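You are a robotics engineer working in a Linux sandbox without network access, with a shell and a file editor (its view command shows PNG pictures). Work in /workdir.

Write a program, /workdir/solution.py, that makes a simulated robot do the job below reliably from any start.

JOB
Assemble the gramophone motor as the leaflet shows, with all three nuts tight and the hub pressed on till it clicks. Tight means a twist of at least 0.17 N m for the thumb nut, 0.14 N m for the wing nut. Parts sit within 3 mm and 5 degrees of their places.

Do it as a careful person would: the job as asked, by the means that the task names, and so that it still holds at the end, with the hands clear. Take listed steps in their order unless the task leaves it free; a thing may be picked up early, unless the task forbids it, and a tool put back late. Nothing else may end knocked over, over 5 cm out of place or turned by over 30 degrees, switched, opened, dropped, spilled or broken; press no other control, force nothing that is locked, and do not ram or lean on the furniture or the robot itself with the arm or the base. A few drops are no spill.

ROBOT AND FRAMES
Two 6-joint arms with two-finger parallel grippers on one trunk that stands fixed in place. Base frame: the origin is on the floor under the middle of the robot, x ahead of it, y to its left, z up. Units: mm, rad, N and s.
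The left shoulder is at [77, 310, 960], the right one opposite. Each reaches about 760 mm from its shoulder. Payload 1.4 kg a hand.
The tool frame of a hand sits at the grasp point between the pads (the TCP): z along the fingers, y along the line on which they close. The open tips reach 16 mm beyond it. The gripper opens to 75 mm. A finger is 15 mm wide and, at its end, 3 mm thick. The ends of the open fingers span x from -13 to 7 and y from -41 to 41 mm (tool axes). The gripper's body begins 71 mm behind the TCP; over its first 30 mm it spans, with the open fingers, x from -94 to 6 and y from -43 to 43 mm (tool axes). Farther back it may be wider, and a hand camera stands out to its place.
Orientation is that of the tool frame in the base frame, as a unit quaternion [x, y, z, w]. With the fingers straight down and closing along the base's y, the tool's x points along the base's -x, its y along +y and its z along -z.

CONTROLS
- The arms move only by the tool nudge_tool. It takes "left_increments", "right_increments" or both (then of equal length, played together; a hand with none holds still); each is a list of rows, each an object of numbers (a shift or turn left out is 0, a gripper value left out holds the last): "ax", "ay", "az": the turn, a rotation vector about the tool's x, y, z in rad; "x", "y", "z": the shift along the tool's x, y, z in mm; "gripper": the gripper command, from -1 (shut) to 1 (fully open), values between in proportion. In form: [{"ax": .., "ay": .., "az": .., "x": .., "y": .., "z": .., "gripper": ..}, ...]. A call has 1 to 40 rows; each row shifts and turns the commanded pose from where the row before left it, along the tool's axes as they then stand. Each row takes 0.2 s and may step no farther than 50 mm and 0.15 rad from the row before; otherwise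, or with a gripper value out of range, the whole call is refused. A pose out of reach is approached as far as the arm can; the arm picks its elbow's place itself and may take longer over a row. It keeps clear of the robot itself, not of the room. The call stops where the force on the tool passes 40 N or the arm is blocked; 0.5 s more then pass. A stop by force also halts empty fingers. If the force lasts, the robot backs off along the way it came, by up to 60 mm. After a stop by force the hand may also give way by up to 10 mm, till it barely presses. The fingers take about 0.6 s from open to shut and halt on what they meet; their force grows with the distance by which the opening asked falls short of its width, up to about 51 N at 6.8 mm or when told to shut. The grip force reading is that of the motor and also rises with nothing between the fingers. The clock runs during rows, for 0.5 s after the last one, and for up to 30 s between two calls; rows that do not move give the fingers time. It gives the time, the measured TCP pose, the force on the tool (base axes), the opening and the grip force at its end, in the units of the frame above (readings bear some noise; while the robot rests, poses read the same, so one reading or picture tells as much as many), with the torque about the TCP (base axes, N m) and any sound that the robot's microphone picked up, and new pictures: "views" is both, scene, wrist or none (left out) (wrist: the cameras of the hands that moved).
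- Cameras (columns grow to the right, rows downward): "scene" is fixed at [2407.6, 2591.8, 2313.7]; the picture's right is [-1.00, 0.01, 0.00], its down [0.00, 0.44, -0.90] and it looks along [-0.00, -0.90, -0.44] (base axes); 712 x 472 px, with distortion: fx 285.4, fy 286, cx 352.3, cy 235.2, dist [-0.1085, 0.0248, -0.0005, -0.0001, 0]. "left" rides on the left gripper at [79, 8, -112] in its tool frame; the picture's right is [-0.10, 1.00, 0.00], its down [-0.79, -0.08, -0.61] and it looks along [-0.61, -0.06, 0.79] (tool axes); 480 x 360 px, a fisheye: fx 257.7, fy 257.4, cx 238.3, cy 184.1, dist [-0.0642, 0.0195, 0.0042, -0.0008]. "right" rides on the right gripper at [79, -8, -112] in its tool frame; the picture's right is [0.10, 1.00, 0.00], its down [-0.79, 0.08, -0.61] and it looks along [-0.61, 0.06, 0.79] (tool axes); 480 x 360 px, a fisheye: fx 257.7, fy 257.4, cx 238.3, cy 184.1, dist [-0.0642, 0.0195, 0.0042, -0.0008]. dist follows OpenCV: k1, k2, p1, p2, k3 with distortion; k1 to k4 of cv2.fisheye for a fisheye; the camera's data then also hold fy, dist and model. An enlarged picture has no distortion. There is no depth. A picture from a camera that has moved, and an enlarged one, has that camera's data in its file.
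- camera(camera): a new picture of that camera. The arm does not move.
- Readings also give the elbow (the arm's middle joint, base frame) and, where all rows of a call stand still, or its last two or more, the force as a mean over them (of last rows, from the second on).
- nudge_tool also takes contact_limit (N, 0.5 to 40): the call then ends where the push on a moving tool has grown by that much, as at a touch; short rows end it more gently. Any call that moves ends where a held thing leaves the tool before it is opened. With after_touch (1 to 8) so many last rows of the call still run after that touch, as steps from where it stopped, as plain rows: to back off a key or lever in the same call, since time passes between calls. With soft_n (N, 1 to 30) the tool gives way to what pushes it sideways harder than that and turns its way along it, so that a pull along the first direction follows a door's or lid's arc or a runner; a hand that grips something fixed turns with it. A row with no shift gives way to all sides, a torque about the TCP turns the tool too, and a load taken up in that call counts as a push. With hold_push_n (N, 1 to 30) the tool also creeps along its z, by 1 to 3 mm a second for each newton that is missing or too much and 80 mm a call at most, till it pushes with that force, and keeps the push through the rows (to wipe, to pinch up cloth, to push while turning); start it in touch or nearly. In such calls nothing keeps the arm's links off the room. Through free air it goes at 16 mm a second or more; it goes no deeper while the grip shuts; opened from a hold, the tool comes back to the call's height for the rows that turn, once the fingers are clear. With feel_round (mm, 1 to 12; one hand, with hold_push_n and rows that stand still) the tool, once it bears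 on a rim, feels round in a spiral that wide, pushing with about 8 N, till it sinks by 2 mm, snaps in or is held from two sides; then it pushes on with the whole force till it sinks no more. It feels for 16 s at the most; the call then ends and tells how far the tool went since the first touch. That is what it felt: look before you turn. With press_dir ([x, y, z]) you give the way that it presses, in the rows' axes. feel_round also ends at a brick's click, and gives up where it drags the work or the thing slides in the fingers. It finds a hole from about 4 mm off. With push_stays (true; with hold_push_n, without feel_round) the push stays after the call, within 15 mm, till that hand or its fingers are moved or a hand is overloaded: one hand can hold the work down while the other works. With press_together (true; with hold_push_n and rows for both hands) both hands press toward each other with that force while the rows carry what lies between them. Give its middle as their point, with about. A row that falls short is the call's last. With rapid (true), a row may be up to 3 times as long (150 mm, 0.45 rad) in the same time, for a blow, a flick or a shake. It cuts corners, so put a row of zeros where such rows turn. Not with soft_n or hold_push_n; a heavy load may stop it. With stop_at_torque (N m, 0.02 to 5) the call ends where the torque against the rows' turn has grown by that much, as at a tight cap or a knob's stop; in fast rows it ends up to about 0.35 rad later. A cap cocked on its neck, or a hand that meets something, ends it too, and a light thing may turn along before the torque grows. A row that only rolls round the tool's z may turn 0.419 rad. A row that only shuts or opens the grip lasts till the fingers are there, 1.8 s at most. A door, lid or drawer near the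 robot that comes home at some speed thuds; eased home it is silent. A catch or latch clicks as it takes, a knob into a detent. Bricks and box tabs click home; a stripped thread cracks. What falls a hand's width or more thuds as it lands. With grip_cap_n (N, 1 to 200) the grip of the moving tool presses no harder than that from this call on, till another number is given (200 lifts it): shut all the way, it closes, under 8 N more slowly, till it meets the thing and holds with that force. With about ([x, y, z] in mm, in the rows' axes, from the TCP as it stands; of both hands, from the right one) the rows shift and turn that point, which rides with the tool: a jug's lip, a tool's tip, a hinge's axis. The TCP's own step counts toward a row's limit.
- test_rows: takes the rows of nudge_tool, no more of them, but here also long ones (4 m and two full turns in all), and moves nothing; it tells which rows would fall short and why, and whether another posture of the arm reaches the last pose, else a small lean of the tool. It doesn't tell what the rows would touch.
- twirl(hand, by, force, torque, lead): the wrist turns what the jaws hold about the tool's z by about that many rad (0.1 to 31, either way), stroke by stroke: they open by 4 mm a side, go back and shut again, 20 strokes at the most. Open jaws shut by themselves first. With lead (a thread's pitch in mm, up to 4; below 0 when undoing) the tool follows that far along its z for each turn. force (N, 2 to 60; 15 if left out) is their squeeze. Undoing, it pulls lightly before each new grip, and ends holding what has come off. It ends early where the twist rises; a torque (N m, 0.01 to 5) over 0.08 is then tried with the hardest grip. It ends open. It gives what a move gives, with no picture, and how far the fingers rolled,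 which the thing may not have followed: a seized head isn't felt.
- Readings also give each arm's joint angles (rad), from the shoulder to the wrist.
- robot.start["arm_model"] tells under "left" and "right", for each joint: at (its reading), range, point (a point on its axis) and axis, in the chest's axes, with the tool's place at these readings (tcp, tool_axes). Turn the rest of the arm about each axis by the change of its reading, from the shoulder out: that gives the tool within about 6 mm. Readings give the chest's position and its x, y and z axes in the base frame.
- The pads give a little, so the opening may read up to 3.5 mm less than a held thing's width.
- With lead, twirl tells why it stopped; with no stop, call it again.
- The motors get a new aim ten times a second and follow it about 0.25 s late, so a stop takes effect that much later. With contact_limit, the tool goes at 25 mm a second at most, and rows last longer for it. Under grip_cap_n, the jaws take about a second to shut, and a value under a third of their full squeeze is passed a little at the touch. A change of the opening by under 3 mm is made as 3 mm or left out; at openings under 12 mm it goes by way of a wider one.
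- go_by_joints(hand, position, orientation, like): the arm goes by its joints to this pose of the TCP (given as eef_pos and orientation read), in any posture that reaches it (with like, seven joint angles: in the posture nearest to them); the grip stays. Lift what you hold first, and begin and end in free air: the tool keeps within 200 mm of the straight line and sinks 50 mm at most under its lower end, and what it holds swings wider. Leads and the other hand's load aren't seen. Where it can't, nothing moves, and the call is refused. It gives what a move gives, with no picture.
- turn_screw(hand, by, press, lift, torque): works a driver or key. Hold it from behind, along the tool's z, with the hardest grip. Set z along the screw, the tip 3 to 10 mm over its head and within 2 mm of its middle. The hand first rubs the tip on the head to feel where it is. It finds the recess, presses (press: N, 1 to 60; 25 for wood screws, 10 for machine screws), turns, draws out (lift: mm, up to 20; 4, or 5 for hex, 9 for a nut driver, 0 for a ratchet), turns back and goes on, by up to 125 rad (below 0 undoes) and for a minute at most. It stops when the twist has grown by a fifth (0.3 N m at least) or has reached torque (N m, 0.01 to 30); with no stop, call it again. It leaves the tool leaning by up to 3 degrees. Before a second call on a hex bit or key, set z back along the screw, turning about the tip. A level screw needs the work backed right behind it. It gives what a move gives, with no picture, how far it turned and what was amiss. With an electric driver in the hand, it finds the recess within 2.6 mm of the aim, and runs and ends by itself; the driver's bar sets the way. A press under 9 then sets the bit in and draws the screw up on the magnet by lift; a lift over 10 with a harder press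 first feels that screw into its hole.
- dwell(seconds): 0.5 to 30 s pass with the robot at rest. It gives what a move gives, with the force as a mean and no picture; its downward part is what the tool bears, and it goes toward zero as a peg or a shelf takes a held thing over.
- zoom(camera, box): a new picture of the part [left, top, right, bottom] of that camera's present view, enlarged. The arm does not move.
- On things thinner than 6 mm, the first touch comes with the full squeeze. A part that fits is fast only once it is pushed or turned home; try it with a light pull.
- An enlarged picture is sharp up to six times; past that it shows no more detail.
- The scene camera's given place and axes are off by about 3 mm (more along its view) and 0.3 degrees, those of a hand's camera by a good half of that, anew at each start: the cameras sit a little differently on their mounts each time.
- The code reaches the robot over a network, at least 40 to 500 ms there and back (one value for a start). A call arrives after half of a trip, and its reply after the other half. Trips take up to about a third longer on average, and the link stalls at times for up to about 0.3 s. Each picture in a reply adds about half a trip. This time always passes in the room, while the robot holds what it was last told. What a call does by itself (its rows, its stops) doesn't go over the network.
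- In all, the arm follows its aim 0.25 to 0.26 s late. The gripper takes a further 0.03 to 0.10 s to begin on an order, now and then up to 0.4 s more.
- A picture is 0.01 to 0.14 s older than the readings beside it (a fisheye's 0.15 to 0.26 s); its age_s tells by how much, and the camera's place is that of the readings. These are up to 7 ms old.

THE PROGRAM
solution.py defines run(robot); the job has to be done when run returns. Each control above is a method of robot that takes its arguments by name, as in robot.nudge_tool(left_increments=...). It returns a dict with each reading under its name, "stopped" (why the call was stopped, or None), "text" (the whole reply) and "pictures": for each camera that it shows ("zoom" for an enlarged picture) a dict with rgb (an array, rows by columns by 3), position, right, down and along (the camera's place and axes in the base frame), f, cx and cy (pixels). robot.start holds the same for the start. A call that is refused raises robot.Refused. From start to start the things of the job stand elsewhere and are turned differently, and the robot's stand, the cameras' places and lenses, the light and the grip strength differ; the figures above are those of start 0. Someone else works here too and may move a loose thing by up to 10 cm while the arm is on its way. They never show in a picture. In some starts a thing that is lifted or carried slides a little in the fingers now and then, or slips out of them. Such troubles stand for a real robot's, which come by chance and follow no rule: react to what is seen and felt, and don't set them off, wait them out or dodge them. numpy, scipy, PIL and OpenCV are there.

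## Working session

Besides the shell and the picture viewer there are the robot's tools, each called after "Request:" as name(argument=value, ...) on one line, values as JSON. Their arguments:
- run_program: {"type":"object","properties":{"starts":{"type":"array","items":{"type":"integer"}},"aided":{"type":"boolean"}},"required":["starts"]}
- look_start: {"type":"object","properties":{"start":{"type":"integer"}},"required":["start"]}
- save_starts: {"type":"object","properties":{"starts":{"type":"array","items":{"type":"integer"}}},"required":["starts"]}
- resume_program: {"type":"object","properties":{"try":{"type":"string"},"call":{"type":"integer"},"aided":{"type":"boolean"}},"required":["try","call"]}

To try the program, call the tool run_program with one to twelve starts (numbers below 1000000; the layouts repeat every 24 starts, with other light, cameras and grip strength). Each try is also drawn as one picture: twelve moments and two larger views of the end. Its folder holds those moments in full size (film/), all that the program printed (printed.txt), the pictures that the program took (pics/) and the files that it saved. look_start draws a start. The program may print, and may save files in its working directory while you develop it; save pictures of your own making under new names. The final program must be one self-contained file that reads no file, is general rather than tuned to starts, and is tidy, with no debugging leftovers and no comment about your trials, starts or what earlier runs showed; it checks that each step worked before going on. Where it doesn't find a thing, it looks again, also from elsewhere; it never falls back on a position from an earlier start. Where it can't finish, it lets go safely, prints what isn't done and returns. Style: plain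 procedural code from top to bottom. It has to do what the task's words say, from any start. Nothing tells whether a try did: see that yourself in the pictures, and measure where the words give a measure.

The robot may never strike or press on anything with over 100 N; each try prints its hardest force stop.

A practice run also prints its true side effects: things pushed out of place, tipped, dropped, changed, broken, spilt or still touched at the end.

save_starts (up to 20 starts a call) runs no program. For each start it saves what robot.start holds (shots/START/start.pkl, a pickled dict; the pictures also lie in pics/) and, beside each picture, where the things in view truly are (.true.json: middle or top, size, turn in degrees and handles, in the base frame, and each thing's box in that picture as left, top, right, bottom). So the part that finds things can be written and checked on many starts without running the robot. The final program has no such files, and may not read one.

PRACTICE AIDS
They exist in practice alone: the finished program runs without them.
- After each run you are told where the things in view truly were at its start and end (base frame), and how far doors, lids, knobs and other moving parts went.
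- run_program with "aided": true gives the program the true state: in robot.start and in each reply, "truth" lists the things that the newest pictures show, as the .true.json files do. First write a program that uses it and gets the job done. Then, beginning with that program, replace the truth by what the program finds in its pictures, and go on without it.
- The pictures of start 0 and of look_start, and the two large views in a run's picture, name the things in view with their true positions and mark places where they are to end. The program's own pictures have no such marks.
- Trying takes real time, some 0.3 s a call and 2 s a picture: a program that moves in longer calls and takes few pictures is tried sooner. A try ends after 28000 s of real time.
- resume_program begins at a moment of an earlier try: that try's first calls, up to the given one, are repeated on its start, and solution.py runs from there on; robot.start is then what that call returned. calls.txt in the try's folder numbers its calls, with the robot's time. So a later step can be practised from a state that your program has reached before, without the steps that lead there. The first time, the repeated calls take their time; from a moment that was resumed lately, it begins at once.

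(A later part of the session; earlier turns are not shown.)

```bash
cd /workdir; cat src/30_vision.py
```

```text
# ---------------------------------------------------------------- fitting solids to pictures

def make_view(rgb, f, centre, camera):
    """A pinhole picture with its colour gradients; camera is the camera's pose."""
    smooth = cv2.GaussianBlur(rgb.astype(np.float32), (0, 0), 1.0)
    gradient = np.dstack([cv2.Sobel(smooth, -1, dx, 1 - dx, scale=0.125) for dx in (1, 0)])
    faint = 1.5 + 2.5 * np.median(np.linalg.norm(gradient, axis=2))
    return SimpleNamespace(rgb=rgb, smooth=smooth, gx=gradient[..., :3].copy(), gy=gradient[..., 3:].copy(),
                           keep=np.ones(rgb.shape[:2], np.float32), faint=faint, f=f,
                           centre=np.array(centre, float), camera=camera, blockers=[])


def project(view, points):
    q = apply(inv(view.camera), points)
    return view.f * q[..., :2] / np.maximum(q[..., 2:], 1.0) + view.centre


def ray_through(view, pixel):
    flat = (np.asarray(pixel) - view.centre) / view.f
    return unit(flat @ view.camera[:3, :2].T + view.camera[:3, 2])


def on_level(view, pixel, level):
    """Where the line of sight through a pixel comes down to a level."""
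    eye, ray = view.camera[:3, 3], ray_through(view, pixel)
    return eye + ray * (level - eye[2]) / np.minimum(ray[..., 2:], -0.01)


def pixel_size(view, point):
    return np.linalg.norm(point - view.camera[:3, 3]) / view.f


def in_sight(view, points, blockers=()):
    pixels = project(view, points)
    seen = ((pixels > 3) & (pixels < np.array(view.rgb.shape[1::-1]) - 4)).all(1)
    seen &= apply(inv(view.camera), points)[:, 2] > 20
    for m, T in list(view.blockers) + list(blockers):
        back, i = inv(T), np.flatnonzero(seen)
        seen[i] = ~hidden(m, apply(back, view.camera[:3, 3]), apply(back, points[i]))
    return seen


def own_outline(m, eye, spacing):
    """The edge samples of a solid that show from the eye, with round flanks moved to their limbs."""
    edges = m.edges[::max(1, int(spacing / SAMPLE))].copy()
    rays = eye - edges[:, POINT]
    faces = ((rays * edges[:, FACE_A]).sum(1) > 0).astype(int) + ((rays * edges[:, FACE_B]).sum(1) > 0)
    edges[:, CREASE] = np.where(edges[:, LIMB] != 0, 1, np.choose(faces, [0, 1, edges[:, CREASE]]))
    edges, rays = edges[edges[:, CREASE] > 0], rays[edges[:, CREASE] > 0] * [1, 1, 0]
    radius, far = edges[:, LIMB:LIMB + 1], np.linalg.norm(rays, axis=1)[:, None] + 1e-9
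    sine = np.minimum(abs(radius) / far, 1)
    edges[:, POINT] += (np.cross(UP, rays) * radius * np.sqrt(1 - sine ** 2) + rays * abs(radius) * sine) / far
    edges = edges[sine[:, 0] < 1]
    return edges[~hidden(m, eye, edges[:, POINT])]


def outline(view, m, T, blockers=(), spacing=3.0):
    """The visible edge samples of a solid at pose T, about spacing pixels apart."""
    size = pixel_size(view, apply(T, m.edges[::20, POINT].mean(0)))
    edges = own_outline(m, apply(inv(T), view.camera[:3, 3]), spacing * size)
    return edges[in_sight(view, apply(T, edges[:, POINT]), blockers)]


def in_picture(view, edges, T):
    """Pixels and normals of edge samples, and how a shift in space moves each along its normal."""
    M = inv(view.camera) @ T
    q, along = apply(M, edges[:, POINT]), edges[:, ALONG] @ M[:3, :3].T
    tangent = along[:, :2] * q[:, 2:] - q[:, :2] * along[:, 2:]
    normals = unit(tangent[:, ::-1] * [-1, 1])
    slope = np.c_[normals, -(normals * q[:, :2]).sum(1) / q[:, 2]] * view.f / q[:, 2:]
    return view.f * q[:, :2] / q[:, 2:] + view.centre, normals, slope @ view.camera[:3, :3].T


def nearest_edges(view, pixels, normals, brighter, width):
    """For each sample the offset along its normal to the best edge within about width pixels, and
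    how clear that edge is, from 0 to 1."""
    reach = int(np.ceil(2.5 * width)) + 1
    steps = np.arange(-reach, reach + 1)
    line = pixels[:, None] + steps[:, None] * normals[:, None]
    grids = [(line + k * normals[:, None, ::-1] * [-1, 1]).astype(np.float32) for k in (-1.0, 1.0)]
    gx, gy = (sum(cv2.remap(g, grid, None, cv2.INTER_LINEAR) for grid in grids) / 2 for g in (view.gx, view.gy))
    across = gx * normals[:, None, :1] + gy * normals[:, None, 1:]
    power = (across ** 2).sum(2)
    clear = power / (power + view.faint ** 2) * (power / ((gx ** 2 + gy ** 2).sum(2) + 1e-6)) ** 4
    clear *= np.where(across.sum(2) * brighter[:, None] < 0, 0.1, 1)
    size = np.sqrt(power)
    a, b, c = size[:, :-2], size[:, 1:-1], size[:, 2:]
    peak = (b > a) & (b >= c)
    offsets = steps[1:-1] + peak * 0.5 * (a - c) / np.minimum(a - 2 * b + c, -1e-6)
    clear = peak * clear[:, 1:-1] * np.exp(-0.5 * (offsets / width) ** 2)
    best = np.arange(len(clear)), clear.argmax(1)
    return offsets[best], clear[best]


def matches(view, edges, T, width):
    pixels, normals, slope = in_picture(view, edges, T)
    brighter = (slope * (edges[:, BRIGHT] @ T[:3, :3].T)).sum(1)
    return (slope, *nearest_edges(view, pixels, normals, brighter, width))


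def fit(views, m, T, spread, pivot=None, blockers=(), search=2.0, prior=None):
    """Moves a solid from pose T onto the edges in the pictures, looking about search mm far. spread
    tells how far its shift and its turn about the pivot may be expected to lie from the prior."""
    prior = T if prior is None else prior
    middle = apply(prior, corners_of(m).mean(0))
    pivot = middle if pivot is None else np.asarray(pivot, float)
    belief = np.diag(1 / np.square(spread, dtype=float))
    reaches = search * np.array([1, 1, 0.7, 0.5, 0.35, 0.2, 0.1, 0.1])
    for i, reach in enumerate(reaches):
        if i in (0, 2, 5):
            shown = [outline(view, m, T, blockers) for view in views]
        info, pull, found, total = np.zeros((6, 6)), np.zeros(6), 0.0, 0.0
        for view, edges in zip(views, shown):
            if len(edges) == 0:
                continue
            width = np.clip(reach / pixel_size(view, middle), 1.2, 14) if i < 7 else 1.3
            slope, offsets, clear = matches(view, edges, T, width)
            J = np.c_[slope, np.cross(apply(T, edges[:, POINT]) - pivot, slope)]
            weights = clear * edges[:, CREASE] / (width + 0.5) ** 2
            info += J.T @ (J * weights[:, None])
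            pull += J.T @ (weights * offsets)
            found, total = found + clear @ edges[:, CREASE], total + edges[:, CREASE].sum()
        step = np.linalg.solve(info + belief, pull - belief @ untwist(T @ inv(prior), pivot))
        T = twist(step, pivot) @ T
    return SimpleNamespace(pose=T, score=found / (total + 10), found=found, total=total, info=info, pivot=pivot)


def thorough_fit(views, m, T, spread, steps, **options):
    """A fit that is begun again from each of the steps away, as like edges side by side can mislead it."""
    options = {'prior': T, **options}
    best = fit(views, m, T, spread, **options)
    for step in steps:
        for way in (1, -1):
            other = fit(views, m, pose(p=way * np.asarray(step)) @ best.pose, spread, **options)
            if other.score > best.score + 0.005:
                best = other
                break
    return best


def edge_maps(view, shrink):
    """How well an edge of each of twelve directions fits near each pixel of the shrunk picture."""
    small, keep = (cv2.resize(picture, None, fx=1 / shrink, fy=1 / shrink, interpolation=cv2.INTER_AREA)
                   for picture in (view.smooth, view.keep))
    gx, gy = (cv2.Sobel(small, -1, dx, 1 - dx, scale=0.125) for dx in (1, 0))
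    whole = (gx ** 2 + gy ** 2).sum(2) + 1e-6
    faint = 5 + 3 * np.sqrt(np.median(whole))
    maps = []
    for angle in np.arange(12) * np.pi / 12:
        power = ((gx * float(np.cos(angle)) + gy * float(np.sin(angle))) ** 2).sum(2)
        clear = (keep > 0.8) * power / (power + faint ** 2) * (power / whole) ** 4
        maps.append(cv2.GaussianBlur(cv2.dilate(clear, np.ones((3, 3))), (0, 0), 0.8))
    return np.array(maps, np.float32)


def sweep(view, m, poses, reach, grain, blockers=(), rolls=(0,)):
    """Slides the solid over the picture, up to reach mm from each of the poses, in steps of about
    grain mm, and rolls it about the line of sight. Gives the best poses, the very best first."""
    eye, middle = view.camera[:3, 3], middle_of(m, np.eye(4))
    size = pixel_size(view, apply(poses[0], middle))
    shrink = max(1.0, grain / size)
    span = int(reach / size / shrink) + 1
    maps = np.pad(edge_maps(view, shrink), ((0, 0), (span, span + 1), (span, span + 1)))
    windows = np.lib.stride_tricks.sliding_window_view(maps, (2 * span + 1,) * 2, axis=(1, 2))
    results, last = [], np.array(windows.shape[2:0:-1]) - 1
    for unrolled in poses:
        edges = outline(view, m, unrolled, blockers, spacing=2.5 * shrink)
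        for roll in rolls:
            T = twist(np.r_[0, 0, 0, roll * unit(apply(unrolled, middle) - eye)], eye) @ unrolled
            pixels, normals, _ = in_picture(view, edges, T)
            u, v = np.clip(np.round((pixels + 0.5) / shrink - 0.5).astype(int), 0, last).T
            direction = np.round(np.arctan2(normals[:, 1], normals[:, 0]) * 12 / np.pi).astype(int) % 12
            scores = windows[direction, v, u].sum(0) / (len(edges) + 10)
            results.append((scores.max(), np.unravel_index(scores.argmax(), scores.shape)[::-1], T))
    found = []
    for _, place, T in sorted(results, key=lambda result: -result[0])[:60]:
        here = project(view, apply(T, middle))
        turn = turn_onto(ray_through(view, here), ray_through(view, here + (np.array(place) - span) * shrink))
        found.append(twist(np.r_[0, 0, 0, rotvec(turn)], eye) @ T)
    return found


def without_lines(view, length):
    """The view without its straight edges that are longer than so many pixels, and the pixels of
    the clear edges that are left."""
    dx, dy = ((8 * g).astype(np.int16) for g in (view.gx, view.gy))
    v, u = np.nonzero(cv2.Canny(dx, dy, 6 * view.faint, 12 * view.faint, L2gradient=True))
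    gx, gy = view.gx[v, u], view.gy[v, u]
    normals = np.arctan2(2 * (gx * gy).sum(1), (gx * gx - gy * gy).sum(1)) / 2
    straight = np.zeros(view.keep.shape, np.uint8)
    for angle in np.arange(360) * np.pi / 360:
        i = np.flatnonzero(abs(wrap(normals - angle, np.pi)) < 0.12)
        levels = np.round(u[i] * np.cos(angle) + v[i] * np.sin(angle)).astype(int) + 2000
        votes = np.convolve(np.bincount(levels, minlength=3), [1, 1, 1], 'same')
        i = i[votes[levels] > length * max(abs(np.cos(angle)), abs(np.sin(angle)))]
        straight[v[i], u[i]] = 1
    keep = 1 - cv2.dilate(straight, np.ones((7, 7))).astype(np.float32)
    plain = SimpleNamespace(**{**vars(view), 'keep': keep, 'gx': view.gx * keep[..., None], 'gy': view.gy * keep[..., None]})
    return plain, np.c_[u, v][keep[v, u] > 0]
```

```bash
cd /workdir; cat src/40_arm.py
```

```text
# ---------------------------------------------------------------- the hands

FULL_GAP = 75.0
FINGER = [(16, -6.5, 3), (-12, -32, 8), (-40, -67, 20), (-48, -88, 24), (-57, -88, 26)]   # z, back x, thickness
FINGER_FRONT, TIP = 6.0, 16.0
STIFFNESS = np.array([80e3, 80e3, 80e3, 10e3, 10e3, 10e3])     # of the joints, N mm per rad


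class Stuck(Exception):
    """The job cannot be carried on."""


def finger_slice(z, back, thickness, gap, side):
    return oblong(back, FINGER_FRONT, side * gap / 2, side * (gap / 2 + thickness), z)


def make_hand(gap):
    """The hand as its own camera sees it, in the tool's frame; its edges are the fingers' outlines."""
    m = solid()
    for side in (1, -1):
        slices = [finger_slice(z, back - 1, thickness + 1.5, gap - 0.6, side) for z, back, thickness in FINGER]
        add_hull(m, 'dark', np.vstack(slices[:2]))
        add_hull(m, 'dark', np.vstack(slices[1:]))
    add_hull(m, 'dark', np.vstack([oblong(-94, 8, -70, 70, z) for z in (-56, -200)]))
    return m


def make_finger_outlines(gap):
    m = solid()
    inner = [(6, 0.3, 16), (-6.5, 0.3, 16), (-32, 1.5, -12), (-50, 3.4, -28.6)]
    outer = [(6, 3.0, 15), (6, 8.0, -12), (6, 13.6, -25), (6, 19.75, -40)]
    for side in (1, -1):
        for line, way in ((inner, -side), (outer, side)):
            points = (np.array(line) + [0, gap / 2, 0]) * [1, side, 1]
            m.lumps.append((points, 'dark'))
                add_line(m, a, b, (1, 0, 0), (1, 0, 0), bright=(0, way, 0))
    return m


def box_skin(low, high, spacing):
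    axes = [np.linspace(a, b, int(np.ceil((b - a) / spacing)) + 1) for a, b in zip(low, high)]
    points = np.stack(np.meshgrid(*axes), -1).reshape(-1, 3)
    return points[((points == low) | (points == high)).any(1)]


@lru_cache(maxsize=200)
def hand_points(gap):
    """Points all over the hand, in the tool's frame."""
    z, back, thickness = np.array(FINGER)[::-1].T
    points = []
    for level in np.r_[16:-12:-2.0, -12:-58:-4.0]:
        corners = finger_slice(level, np.interp(level, z, back), np.interp(level, z, thickness), gap, 1)
        for a, b in zip(corners, np.roll(corners, -1, 0)):
            points.append(np.linspace(a, b, int(np.linalg.norm(b - a) / 3.5) + 1, endpoint=False))
    half_width = max(48, gap / 2 + 26)
    body = box_skin((-94, -half_width, -102), (8, half_width, -60), 6.5)
    camera = apply(pose(rot([0, -0.66, 0]), (87, 0, -122)), box_skin((-14, -22, -14), (14, 22, 14), 6.5))
    strut = box_skin((8, -12, -138), (75, 12, -120), 8)
    wrist = box_skin((-80, -36, -230), (-8, 36, -110), 18)
    fingers = np.vstack(points)
    return np.vstack([fingers, fingers * [1, -1, 1], body[body[:, 2] > -102], camera, strut, wrist])


def note_reading(reply):
    job.reading = reply
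    job.read_poses = {hand: pose(forward(hand, np.delete(reply[hand + '_joint angles'], 2))[:3, :3],
                                 reply[hand + '_eef_pos']) for hand in HANDS}


def reading_joints(hand):
    return backward(hand, job.read_poses[hand])


def gap_of(hand):
    return job.reading[hand + '_finger_gap']


def camera_pose(picture):
    u, _, vt = np.linalg.svd(np.array([picture['right'], picture['down'], picture['along']], float).T)
    return pose(u @ vt, picture['position'])


# ---------------------------------------------------------------- where the hands truly are
# The motors' readings are off by degrees. Every sight of the bed goes into one estimate of the
# robot's place and, for each arm, of its joints' offsets and sag, its shoulder and its camera.

OFFSET, SAG, SHOULDER, MOUNT = slice(0, 6), slice(6, 12), slice(12, 18), slice(18, 24)
BASE_SPREAD = np.r_[200, 200, 50, 0.04, 0.04, 0.3]
ARM_SPREAD = np.r_[0.015, 0.02, 0.02, 0.04, 0.04, 0.05, 1e-4, 0.01, 0.01, 0.01, 0.01, 1e-4,
                   1.5, 1.5, 1.5, 0.003, 0.003, 0.003, 0.4, 0.4, 0.4, 0.004, 0.004, 0.004]
ARM_SHARE = {'left': np.r_[0:6, 6:30], 'right': np.r_[0:6, 30:54]}
SIGHT_NOISE = np.diag(np.square([0.6, 0.6, 0.6, 0.002, 0.002, 0.004]))


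def joint_errors(q, errors):
    a, b, c = q[1], q[1] + q[2] - ELBOW_BEND, q[1] + q[2] + q[3]
    levers = np.array([0, np.sin(a) + np.sin(b) - 1, np.sin(b) - 1, np.sin(c), np.cos(c) * np.cos(q[4]), 0])
    return errors[OFFSET] + errors[SAG] * levers


def arm_base(hand, x):
    """The frame of an arm's readings in the bed's frame."""
    return twist(x[:6]) @ job.first_guess @ twist(x[6:][SHOULDER], shoulder(hand))


def true_pose(hand, q, x):
    return arm_base(hand, x) @ forward(hand, q + joint_errors(q, x[6:]))


def true_camera(hand, q, x):
    return true_pose(hand, q, x) @ twist(x[6:][MOUNT]) @ job.mounts[hand]


def estimate(hand):
    return job.errors[ARM_SHARE[hand]]


def tool_pose(hand):
    return true_pose(hand, reading_joints(hand), estimate(hand))


def mount_of(hand):
    return twist(estimate(hand)[6:][MOUNT]) @ job.mounts[hand]


def joints_for(hand, T):
    """The joint readings at which the tool is truly at T."""
    q, errors = backward(hand, inv(job.bases[hand]) @ T), estimate(hand)[6:]
    return q - joint_errors(q - errors[OFFSET], errors)


def room_in_joints(q):
    """How far the joints are from their limits; a nearly straight elbow counts as a limit."""
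    return min((q - JOINT_LOW).min(), (JOINT_HIGH - q).min(), (q[2] - ELBOW_BEND - 0.2) / 3)


def update_estimate(rounds):
    belief = 1 / np.r_[BASE_SPREAD, ARM_SPREAD, ARM_SPREAD] ** 2
    for _ in range(rounds):
        info, pull = np.diag(belief), -belief * job.errors
        for hand, q, camera, pivot, weight in job.sights:
            x = estimate(hand)
            miss = untwist(true_camera(hand, q, x) @ inv(camera), pivot)
            J = np.array([untwist(true_camera(hand, q, x + dx) @ inv(camera), pivot) - miss
                          for dx in 1e-5 * np.eye(len(x))]).T / 1e-5
            weight = weight / max(1.0, np.sqrt(miss @ weight @ miss) / 4)
            info[np.ix_(ARM_SHARE[hand], ARM_SHARE[hand])] += J.T @ weight @ J
            pull[ARM_SHARE[hand]] -= J.T @ weight @ miss
        job.errors = job.errors + np.linalg.solve(info, pull)
    job.bases = {hand: arm_base(hand, estimate(hand)) for hand in HANDS}


def note_sight(view, bed_fit, rounds=1):
    """Takes in where a picture showed the bed."""
    weight = np.linalg.inv(np.linalg.inv(bed_fit.info / 10 + 1e-6 * np.eye(6)) + SIGHT_NOISE)
    back = inv(bed_fit.pose)
    job.sights.append((view.hand, view.joints, back @ view.camera, apply(back, bed_fit.pivot), weight))
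    update_estimate(rounds)


# ---------------------------------------------------------------- pictures

def hand_view(hand, picture, rgb, f, centre):
    job.read_poses[hand] = camera_pose(picture) @ inv(job.lenses[hand]['mount'])
    view = make_view(rgb, f, centre, tool_pose(hand) @ mount_of(hand))
    view.hand, view.joints, view.tool = hand, reading_joints(hand), tool_pose(hand)
    view.blockers = [(make_hand(gap_of(hand)), view.tool)]
    return view


def in_tool_frame(view):
    back = inv(view.tool)
    return SimpleNamespace(**{**vars(view), 'camera': back @ view.camera,
                              'blockers': [(m, back @ T) for m, T in view.blockers]})


def fisheye_pixels(hand, directions):
    lens = job.lenses[hand]
    off_axis = np.hypot(directions[..., 0], directions[..., 1]) + 1e-9
    angle = np.arctan2(off_axis, directions[..., 2])
    bent = angle * np.polyval([*lens['dist'][3::-1], 1], angle ** 2)
    return (bent / off_axis)[..., None] * directions[..., :2] * lens['f'] + [lens['cx'], lens['cy']]


def wide_look(hand):
    """The whole picture of a hand's camera, straightened."""
    picture = job.robot.camera(camera=hand)['pictures'][hand]
    f, centre = 330.0, (560.0, 300.0)
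    u, v = np.meshgrid(np.arange(1120.0), np.arange(520.0))
    source = fisheye_pixels(hand, np.dstack([u - centre[0], v - centre[1], np.full(u.shape, f)]))
    rgb = cv2.remap(picture['rgb'], source.astype(np.float32), None, cv2.INTER_CUBIC, borderMode=cv2.BORDER_REPLICATE)
    return hand_view(hand, picture, rgb, f, centre)


def look(hand, point, width):
    """An enlarged picture, about width mm across, around a point."""
    target = apply(inv(tool_pose(hand) @ mount_of(hand)), point)
    half = np.clip(130 * width / np.linalg.norm(target), 35, 150)
    u, v = np.clip(fisheye_pixels(hand, target), half, np.array([480, 360]) - half)
    box = [int(round(edge)) for edge in (u - half, v - half, u + half, v + half)]
    picture = job.robot.zoom(camera=hand, box=box)['pictures']['zoom']
    return hand_view(hand, picture, picture['rgb'], picture['f'], (picture['cx'], picture['cy']))


# ---------------------------------------------------------------- keeping clear of things

CELL, CORNER, CELLS = 1.5, np.array([-330.0, -750.0]), (570, 1000)


def cells_of(points):
    return np.clip(np.round((points[..., :2] - CORNER) / CELL).astype(int), 0, np.array(CELLS) - 1)


def standing_things(without=()):
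    """All things whose place is known, as (solid, pose)."""
    return [(thing.solid, thing.pose) for name, thing in job.things.items()
            if thing.pose is not None and name not in without]


def relief(things, margin):
    """A map of how high the things rise, widened by the margin."""
    heights = np.full(CELLS, TABLE_TOP, np.float32)
    lumps = [apply(T, corners) for m, T in things for corners, _ in m.lumps]
    for corners in sorted(lumps, key=lambda corners: corners[:, 2].max()):
        rim = cv2.convexHull(np.round((corners[:, 1::-1] - CORNER[::-1]) / CELL * 8).astype(np.int32))
        cv2.fillConvexPoly(heights, rim, float(corners[:, 2].max()), cv2.LINE_8, 3)
    size = 2 * int(round(margin / CELL)) + 1
    return cv2.dilate(heights, cv2.getStructuringElement(cv2.MORPH_ELLIPSE, (size, size)))


def clearance(heights, points):
    i, j = cells_of(points).T
    return (points[:, 2] - heights[i, j]).min()


def near_trunk(hand, points):
    x, y, _ = apply(inv(job.bases[hand]), points).T
    return ((x < 170) & (abs(y) < 240)).any()


# ---------------------------------------------------------------- moving

def row_between(A, B):
    step = untwist(inv(A) @ B)
    return dict(zip(('x', 'y', 'z', 'ax', 'ay', 'az'), map(float, step)))


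def blend(A, B, share):
    turn = rotvec(A[:3, :3].T @ B[:3, :3])
    return pose(A[:3, :3] @ rot(share * turn), A[:3, 3] + share * (B[:3, 3] - A[:3, 3]))


def paced(poses, stride):
    """Poses along a path, at most stride mm and a row's turn apart, closer at both ends."""
    steps = np.array([untwist(inv(A) @ B) for A, B in zip(poses, poses[1:])])
    lengths = np.maximum(np.linalg.norm(steps[:, :3], axis=1) / stride, np.linalg.norm(steps[:, 3:], axis=1) / 0.145)
    marks = np.r_[0, np.cumsum(lengths + 1e-9)]
    count = int(np.ceil(marks[-1] + 1))
    paces = np.ones(count)
    paces[[0, -1]] = 0.5
    places = np.interp(np.cumsum(paces) / paces.sum() * marks[-1], marks, np.arange(len(marks)))
    starts = np.minimum(places.astype(int), len(poses) - 2)
    return [blend(poses[i], poses[i + 1], place - i) for i, place in zip(starts, places)]


def send(hand, aims, gap=None, **options):
    """Leads the commanded pose through the aims, in the robot's frame. Gives why it stopped, or None."""
    aims = [within_limits(hand, A) for A in aims]
    for first in range(0, len(aims), 40):
        batch = [job.aims[hand]] + aims[first:first + 40]
        rows = [row_between(A, B) for A, B in zip(batch, batch[1:])]
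        if gap is not None:
            rows[0]['gripper'] = float(np.clip(2 * gap / FULL_GAP - 1, -1, 1))
        note_reading(job.robot.nudge_tool(**{hand + '_increments': rows}, **options))
        job.aims[hand] = batch[-1]
        if job.reading['stopped']:
            job.aims[hand] = job.read_poses[hand]
            return job.reading['stopped']
    return None


def aim_for(hand, T, push=0.0):
    """The command under which the soft arm, with what it holds, rests at T and pushes down so hard."""
    q, point = joints_for(hand, T), np.array([0, 0, TIP])
    if job.held is not None and job.held.hand == hand:
        thing = job.things[job.held.name]
        point, push = middle_of(thing.solid, job.held.pose), push - thing.weight
    heights = np.array([apply(forward(hand, q + dq), point)[2] for dq in np.vstack([np.zeros(6), 1e-5 * np.eye(6)])])
    return forward(hand, q - push * (heights[1:] - heights[0]) / 1e-5 / STIFFNESS)


def glide(hand, poses, stride=45.0, gap=None, push=0.0, **options):
    """Takes the tool along straight lines through poses in the bed's frame; at the last it pushes down."""
    aims = [aim_for(hand, T) for T in poses] + ([aim_for(hand, poses[-1], push)] if push else [])
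    return send(hand, paced([job.aims[hand]] + aims, stride), gap, **options)


def miss_of(hand, goal):
    """The shift and the turn that would take the tool to the goal."""
    T = tool_pose(hand)
    return untwist(goal @ inv(T), T[:3, 3])


def steps_between(A, B, stride):
    step = untwist(inv(A) @ B)
    count = int(np.ceil(np.linalg.norm(step[:3]) / stride + np.linalg.norm(step[3:]) / 0.1))
    return [blend(A, B, (i + 1) / count) for i in range(count)]


def steer(hand, goal, drop=0.0, push=0.0, stride=4.0, gain=0.65, **options):
    """Makes up for most of the way that the tool lies off the goal, and lowers it by drop on top.
    Then it pushes down harder than before by push."""
    R, A = job.bases[hand][:3, :3].T, job.aims[hand]
    step = gain * miss_of(hand, goal) - np.r_[drop * UP, 0, 0, 0]
    B = twist(np.r_[R @ step[:3], R @ step[3:]], A[:3, 3]) @ A
    C = aim_for(hand, goal, push) @ inv(aim_for(hand, goal)) @ B
    return send(hand, steps_between(A, B, stride) + (steps_between(B, C, stride) if push else []), **options)


def level_with(hand, goal):
    """The goal at the tool's present height."""
    return shift(0, 0, -miss_of(hand, goal)[2]) @ goal


def set_gap(hand, gap, **options):
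    send(hand, [job.aims[hand]], gap, **options)


def drawn_in(hand, T):
    """The pose, moved toward the shoulder till the arm reaches it, and turned as the wrist allows."""
    inward = unit((apply(job.bases[hand], shoulder(hand)) - T[:3, 3]) * [1, 1, 0])
    for _ in range(50):
        q = joints_for(hand, T)
        if room_in_joints(q) > 0.01:
            break
        if q[2] < ELBOW_BEND + 0.25:
            T = pose(p=5 * inward) @ T
        else:
            T = pose(true_pose(hand, np.clip(q, JOINT_LOW + 0.04, JOINT_HIGH - 0.04), estimate(hand))[:3, :3], T[:3, 3])
    return T


def route(hand, start, goal, points, heights, headroom=18.0):
    """Poses from start to goal: even in the joints, and arched over whatever stands between."""
    q0, q1 = joints_for(hand, start), joints_for(hand, drawn_in(hand, goal))
    count = int(max(np.linalg.norm(goal[:3, 3] - start[:3, 3]) / 15, abs(q1 - q0).max() / 0.1)) + 2
    poses = [true_pose(hand, q, estimate(hand)) for q in np.linspace(q0, q1, count)]
    for _ in range(3):
        levels = np.array([T[2, 3] + max(0, headroom - clearance(heights, apply(T, points))) for T in poses])
        arch = np.minimum(np.maximum.accumulate(levels), np.maximum.accumulate(levels[::-1])[::-1])
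        arch = np.max([level - 12 * abs(np.arange(count) - i) for i, level in enumerate(arch)], axis=0)
        poses = [drawn_in(hand, shift(0, 0, level - T[2, 3]) @ T) for T, level in zip(poses, arch)]
    return poses + [drawn_in(hand, goal)]


def carried_points(hand):
    points = hand_points(gap_of(hand))
    if job.held is not None and job.held.hand == hand:
        skin = job.things[job.held.name].solid.edges[::6, POINT]
        points = np.vstack([points, apply(job.held.pose, skin), apply(job.held.pose, corners_of(job.things[job.held.name].solid))])
    return points


def travel(hand, goal, gap=None):
    """Takes the hand over all things to a pose, after getting the other hand out of the way."""
    for other in HANDS:
        if other != hand and not job.parked[other]:
            park(other)
    job.parked[hand] = False
    points = np.vstack([carried_points(hand), hand_points(gap_of(hand) if gap is None else gap)])
    poses = route(hand, tool_pose(hand), goal, points, relief(standing_things(), 15))
    glide(hand, poses, 45.0 if job.held is None else 30.0, gap)
    if np.linalg.norm(miss_of(hand, poses[-1])[:3]) > 12:
        job.aims[hand] = aim_for(hand, tool_pose(hand))
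        glide(hand, poses[-1:], 20.0, gap)


def park(hand):
    job.parked[hand] = True
    goal = job.bases[hand] @ pose(downward(0, 0), (260, 420 * HANDS[hand], 990))
    glide(hand, route(hand, tool_pose(hand), goal, carried_points(hand), relief(standing_things(), 15)))
```

```bash
cd /workdir; cat src/50_survey.py src/60_grips.py
```

```text
# ---------------------------------------------------------------- getting to know the bench

def assembly():
    """The bed with what has been built on it."""
    return joined([(thing.solid, thing.pose) for thing in job.things.values() if thing.fixed])


def best_fit(views, m, poses, spread, **options):
    return max((fit(views, m, T, spread, **options) for T in poses), key=lambda result: result.score)


def fit_fingers(hand):
    """Finds how the camera sits on the hand, from where it sees the open fingers."""
    view = in_tool_frame(look(hand, apply(tool_pose(hand), (0, 0, -4)), 135))
    view.blockers = []
    outlines, eye = make_finger_outlines(gap_of(hand)), view.camera[:3, 3]
    result = fit([view], outlines, sweep(view, outlines, [np.eye(4)], 7, 0.5)[0], (2, 2, 2, 0.003, 0.003, 0.003),
                 pivot=eye, search=1.5, prior=np.eye(4))
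    if result.score > 0.5:
        job.mounts[hand] = inv(result.pose) @ job.mounts[hand]
    return result.score > 0.5


def sight_bed(hand, doubt):
    """Looks at the bed from where the hand is; doubt is how many mm it may seem to be off."""
    bed, middle = assembly(), np.array([0.0, 0.0, 30.0])
    view = look(hand, middle, 270 + doubt)
    eye, turn = view.camera[:3, 3], doubt / 400
    guesses = [twist(np.r_[unit(middle - eye) * depth, 0, 0, yaw], middle)
               for depth in np.linspace(-1, 1, 3) * doubt / 3 for yaw in np.linspace(-turn, turn, 5)]
    result = best_fit([view], bed, sweep(view, bed, guesses, doubt + 3, 1.2)[:3], (20, 20, 20, 0.1, 0.1, 0.1),
                      pivot=middle, search=2.5)
    result = fit([view], bed, result.pose, (20, 20, 20, 0.1, 0.1, 0.1), pivot=middle, search=1.5)
    if result.score > 0.45:
        note_sight(view, result, rounds=3)
    return result.score > 0.45


def find_bed(hand):
    """Looks over the bench from one place after another till the bed is seen."""
    bed, side = assembly(), HANDS[hand]
    for x, y, yaw in ((380, 90, -0.3), (360, -10, -0.5), (380, 220, 0), (300, 90, 0), (420, 130, -1.2)):
        glide(hand, [job.bases[hand] @ pose(downward(yaw * side, 0.15), (x, y * side, 990))], gap=FULL_GAP)
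        view = wide_look(hand)
        ahead = view.tool[:3, 3] * [1, 1, 0] + [60, 0, 0]
        guesses = [pose(p=ahead + [0, across, height]) @ spin(yaw)
                   for across in (-130, 0, 130) for height in (-20, 0, 20) for yaw in np.arange(-16, 17, 4) * DEG]
        found = [sweep(view, bed, guesses[i:i + 27], 130, 2.0)[:3] for i in (0, 27, 54)]
        result = best_fit([view], bed, sum(found, []), (20, 20, 20, 0.08, 0.08, 0.08), search=5)
        if result.score > 0.35:
            before = list(job.sights), job.errors
            note_sight(view, result, rounds=4)
            if sight_bed(hand, 12) and fit_fingers(hand):
                return
            job.sights, job.errors = before
            update_estimate(0)
    raise Stuck('the motor bed was not found')


def viewpoint(hand, target, yaw, lean, distance):
    """The pose from which the camera sees the target, distance mm away and just short of the fingertips."""
    R = downward(yaw, lean)
    mount = mount_of(hand)
    return pose(R, target - R @ (mount[:3, 3] + distance * unit([0, 0, 45] - mount[:3, 3])))


def look_from(hand, goal):
    """Takes the empty hand to a pose, or to one as near as it reaches that is well over all things."""
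    room = clearance(relief(standing_things(), 15), apply(drawn_in(hand, goal), hand_points(FULL_GAP)))
    travel(hand, shift(0, 0, max(0, 20 - room)) @ goal, gap=FULL_GAP)


def look_over(hand, x, y, turn=0.0, distance=290):
    """Takes the camera to where it sees the bench around a point, as steeply as the arm reaches."""
    point = np.array([x, y, BOARD_TOP])
    goals = [viewpoint(hand, point, bearing(hand, point) + turn, lean, distance) for lean in np.arange(-15, 31, 5) * DEG]
    look_from(hand, next((goal for goal in goals if room_in_joints(joints_for(hand, goal)) > 0.03), goals[-1]))


def bearing(hand, point):
    x, y, _ = point - apply(job.bases[hand], shoulder(hand))
    return np.arctan2(y, x)


def calibrate(hand):
    """Looks at the bed with the wrist turned many ways, to learn the arm's errors."""
    for other in HANDS:
        if other != hand:
            park(other)
    find_bed(hand)
    middle, side, seen = np.array([0.0, 0.0, 30.0]), HANDS[hand], 0
    for turn, lean, distance, doubt in ((50, 20, 330, 40), (90, 10, 320, 30), (45, 45, 300, 20), (0, 0, 310, 15),
                                        (-10, 40, 280, 12), (-55, 25, 290, 12), (-90, 15, 300, 12)):
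        look_from(hand, viewpoint(hand, middle, bearing(hand, middle) + turn * side * DEG, lean * DEG, distance))
        seen += sight_bed(hand, doubt)
    if seen < 4:
        raise Stuck(f'the {hand} camera does not show the bed well enough')


def begin(robot):
    job.robot, job.held = robot, None
    note_reading(robot.start)
    job.aims = dict(job.read_poses)
    job.mounts = {hand: inv(job.aims[hand]) @ camera_pose(robot.start['pictures'][hand]) for hand in HANDS}
    job.lenses = {hand: dict(robot.start['pictures'][hand], rgb=None, mount=job.mounts[hand]) for hand in HANDS}
    job.parked = {hand: False for hand in HANDS}
    job.first_guess, job.errors, job.sights = shift(-450, 0, -750), np.zeros(54), []
    update_estimate(0)
    job.things = {'bed': SimpleNamespace(solid=make_bed(), pose=np.eye(4), fixed=True),
                  'surroundings': SimpleNamespace(solid=make_surroundings(), pose=np.eye(4), fixed=False)}
    unknown = solid()
    add_box(unknown, 'steel', *BOARD, 0, 100)
    unknown.hulls = []
    job.things['unexplored'] = SimpleNamespace(solid=unknown, pose=np.eye(4), fixed=False)

# ---------------------------------------------------------------- the parts, and how they can be held

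ANY_TURN = np.arange(24) * np.pi / 12
LEAN_STEP, LEAN_STEPS = 5 * DEG, 72
ON_FOOT, ON_TOP, ON_FLANK = (0, 0, -1), (0, 0, 1), (1, 0, 0)


def part(m, weight, seat, rise, grips, rests=(ON_FOOT,), turns=ANY_TURN):
    """seat is where it belongs and rise how far above that it meets its post. A grip is (centre,
    facing, width, how far the tips reach past the centre). rests are the sides that it may be set
    down on, and turns are those that leave it the same."""
    return SimpleNamespace(solid=m, pose=None, fixed=False, weight=weight, seat=seat, rise=rise,
                           grips=grips, rests=rests, turns=turns)


def round_grip(level, width, bite):
    return [((0, 0, level), 0, width, bite)]


def flat_grip(centre, facing, width, bite):
    return [(centre, facing, width, bite), (centre, facing + np.pi, width, bite)]


def make_parts():
    """The parts in the leaflet's order."""
    pillar, nut, rolling = round_grip(46, 16, 14), round_grip(9, 23.4, 6), (ON_FOOT, ON_FLANK)
    return {
        'barrel': part(make_barrel(), 3.6, shift(0, ARBOR, WASHER_TOP), 87, round_grip(24, 58, 8)),
        'spindle': part(make_spindle(), 0.5, shift(0, BUSH, PLATE_TOP), 20, round_grip(74, 6.9, 14), rests=()),
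        'second wheel': part(make_second_wheel(), 1.4, shift(0, WHEEL_POST, WASHER_TOP), 67, round_grip(50, 17.7, 6)),
        'governor': part(make_governor(), 0.6, shift(0, GOVERNOR_POST, WASHER_TOP), 67, round_grip(54, 32, 9), rests=()),
        'brake': part(make_brake(), 0.4, shift(BRAKE_X, np.mean(BRAKE_PINS), PLATE_TOP), 9,
                      flat_grip((0.5, 0, 46), 0, 13.6, 12), turns=[0]),
        'left pillar': part(make_pillar(), 0.6, shift(0, STUD, PLATE_TOP), 87, pillar),
        'right pillar': part(make_pillar(), 0.6, shift(0, -STUD, PLATE_TOP), 87, pillar),
        'bridge': part(make_bridge(), 2.0, shift(0, 0, BRIDGE_LEVEL), 28,
                       flat_grip((0, 0, 4), np.pi / 2, 40, 7), turns=[0]),
        'left thumb nut': part(make_thumb_nut(), 0.3, shift(0, STUD, BRIDGE_TOP), 17, nut, rolling),
        'right thumb nut': part(make_thumb_nut(), 0.3, shift(0, -STUD, BRIDGE_TOP), 17, nut, rolling),
        'pawl': part(make_pawl(), 0.1, shift(*PAWL_PIN, BRIDGE_TOP) @ spin(167 * DEG), 11,
                     flat_grip((1, 0, 6), 0, 10.9, 4) + flat_grip((7.5, 0, 5), np.pi / 2, 26, 4),
                     (ON_FOOT, (0.15, -1, 0), (0.13, 1, 0)), turns=[0]),
        'ratchet': part(make_ratchet(), 0.4, shift(0, ARBOR, BRIDGE_TOP), 19, round_grip(5, 37.5, 4), rolling),
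        'wing nut': part(make_wing_nut(), 0.2, shift(0, ARBOR, BRIDGE_TOP + 8), 11,
                         flat_grip((0, 0, 15), 0, 43, 9), rolling, turns=[0, np.pi]),
        'hub': part(make_hub(), 0.8, shift(0, BUSH, 94), 12, round_grip(17, 48, 7), rolling),
    }


def grip_pose(grip, lean, bite):
    """The tool's pose in the part's frame; lean counts in steps."""
    return pose(downward(grip[1], lean * LEAN_STEP), grip[0]) @ shift(0, 0, bite - TIP)


def touches(m, points, margin):
    x, y, radius, z0, z1 = m.rods.T
    inside = ((np.hypot(points[:, :1] - x, points[:, 1:2] - y) < radius + margin)
              & (points[:, 2:] > z0 - margin) & (points[:, 2:] < z1 + margin)).any()
    return inside or any(((points @ planes[:, :3].T + planes[:, 3]) < margin).all(1).any() for planes in m.hulls)


@lru_cache(maxsize=None)
def own_grips(name):
    """The (grip, lean) in which the hand keeps clear of the part itself, with the tool's pose."""
    thing = job.things[name]
    every = [(number, lean, grip_pose(grip, lean, grip[3])) for number, grip in enumerate(thing.grips)
             for lean in range(LEAN_STEPS)]
    return [(number, lean, G) for number, lean, G in every
            if not touches(thing.solid, apply(G, hand_points(thing.grips[number][2] + 3)), 0.5)]


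def reliefs(name):
    """The relief of all but one part: with a narrow margin, and with a comfortable one."""
    return [relief(standing_things([name]), margin) for margin in (2, 7)]


def headroom(T, points, heights):
    """How high the hand is over the things; only its tips may come close."""
    return clearance(heights, apply(T, points) - np.outer(np.clip((TIP - 4 - points[:, 2]) / 4, 0, 4), UP))


def strain(hand, T, rise, weight):
    """How awkward it is for the arm to carry a weight up and down from a pose; infinite if it cannot."""
    low = joints_for(hand, T)
    if room_in_joints(low) < 0.03:
        return np.inf
    high = joints_for(hand, shift(0, 0, rise) @ T)
    room = min(room_in_joints(low), room_in_joints(high), JOINT_HIGH[3] - high[3] - 0.02 * weight)
    if room < 0.03:
        return np.inf
    return 0.08 / room + 0.15 * low[5] ** 2 + 0.5 * (low[4] - np.pi / 2) ** 2


def ways_to_hold(name, poses, rise, slack, maps):
    """For each (hand, grip, lean), the easiest way to hold the part at one of the poses, with the
    fingers slack mm wider than it."""
    thing, ways = job.things[name], {}
    for number, lean, G in own_grips(name):
        grip = thing.grips[number]
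        points = hand_points(grip[2] + slack)
        for T in poses:
            tip_slope, slant, steepness = -T[2] @ G[:, :3]
            if steepness < np.cos(62 * DEG) or abs(slant) > 0.6:
                continue
            lift = max(0, 0.5 - headroom(T @ G, points, maps[0]))
            if lift > grip[3] * steepness + 6 * abs(tip_slope) - 2.5:
                continue
            tool = shift(0, 0, lift) @ T @ G
            crowded = np.clip(-headroom(tool, points, maps[1]) / 4, 0, 1)
            for hand in HANDS:
                cost = strain(hand, tool, rise, thing.weight) + 4 * (1 - steepness) + 0.15 * lift + crowded + number // 2
                key = hand, number, lean
                if cost < (ways[key].cost if key in ways else np.inf) and not near_trunk(hand, apply(tool, points)):
                    ways[key] = SimpleNamespace(cost=cost, pose=T, up=tool[2, :3], lift=lift, rest=None)
    return ways


def best_move(name, picks, puts):
    """The cheapest grip that suits both ends, or None."""
    shared = [key for key in picks if key in puts]
    if not shared:
        return None
    hand, number, lean = key = min(shared, key=lambda key: picks[key].cost + puts[key].cost)
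    pick, put, grip = picks[key], puts[key], job.things[name].grips[number]
    away = pick.lift * pick.up + max(0, put.lift - pick.lift * pick.up @ put.up) * put.up
    return SimpleNamespace(hand=hand, cost=pick.cost + put.cost, start=pick.pose, goal=put.pose, rest=put.rest,
                           grip=grip_pose(grip, lean, grip[3]) @ pose(p=away), centre=grip[0],
                           width=grip[2], bite=grip[3])


def same_poses(T, turns):
    return [T @ spin(turn) for turn in turns]


def seat_poses(thing):
    return same_poses(thing.seat, ANY_TURN if len(thing.turns) > 1 else [0])


def lowered(m, T, level):
    """The pose, moved up or down till the solid stands on that level."""
    return shift(0, 0, level - apply(T, corners_of(m))[:, 2].min()) @ T


def free_spots(radius, heights):
    """Roomy places on the board: one before each arm and one between them."""
    room = cv2.distanceTransform((abs(heights - BOARD_TOP) < 1).astype(np.uint8), cv2.DIST_L2, 5) * CELL - radius
    places = np.indices(CELLS).transpose(1, 2, 0) * CELL + CORNER
    spots = []
    for y in (0, 260, -260):
        worth = np.minimum(room, 45) - 0.25 * np.linalg.norm(places - apply(job.bases['left'], (370, y, 750))[:2], axis=2)
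        spots.append(places[np.unravel_index(np.where(room > 6, worth, -np.inf).argmax(), CELLS)])
    return spots


def staging_poses(name, heights):
    """Poses in which the part could be set down on the way, to be gripped anew."""
    thing = job.things[name]
    sides = [unit(side) for side in thing.rests]
    present = -thing.pose[2, :3]
    if min([angle_between(side, present) for side in sides] + [np.pi]) > 60 * DEG:
        sides.append(present)
    poses = []
    for x, y in free_spots(size_of(thing.solid) / 3, heights):
        for side in sides:
            T = pose(turn_onto(side, -UP))
            T = lowered(thing.solid, pose(p=-middle_of(thing.solid, T)) @ T, BOARD_TOP)
            headings = [0] if len(thing.turns) > 2 and abs(side[2]) > 0.99 else ANY_TURN[::2]
            poses += [shift(x, y, 0) @ spin(angle) @ T for angle in headings]
    return poses


def with_set_downs(name, puts, stops):
    """Adds to the ways of putting the part those that set it down at a stop from which it can go on.
    It may be set down a little aslant, as it then tips onto the side that is meant."""
    thing, more = job.things[name], dict(puts)
    for ways in stops:
        onward = best_move(name, ways, puts)
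        for (hand, number, lean), way in ways.items() if onward else ():
            grip = thing.grips[number]
            for slant in range(-3, 4):
                key, cost = (hand, number, (lean + slant) % LEAN_STEPS), way.cost + onward.cost + 2 + 0.7 * abs(slant)
                if key not in more or cost < more[key].cost:
                    T = way.pose @ grip_pose(grip, lean, TIP) @ inv(grip_pose(grip, lean + slant, TIP))
                    more[key] = SimpleNamespace(cost=cost, pose=T, up=way.up, lift=way.lift, rest=way.pose)
    return more


def plan_move(name):
    """The next move that brings the part nearer to its seat: straight there, or to a stop on the way."""
    thing, maps = job.things[name], reliefs(name)
    picks = ways_to_hold(name, same_poses(thing.pose, thing.turns), 45, 12, maps)
    puts = ways_to_hold(name, seat_poses(thing), thing.rise + 14, 8, maps)
    move = best_move(name, picks, puts)
    if move is None or move.cost > 5:
        stops = [ways_to_hold(name, same_poses(T, thing.turns), 45, 12, maps) for T in staging_poses(name, maps[0])]
        for _ in range(4):
            puts = with_set_downs(name, puts, stops)
        move = best_move(name, picks, puts)
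    return move
```

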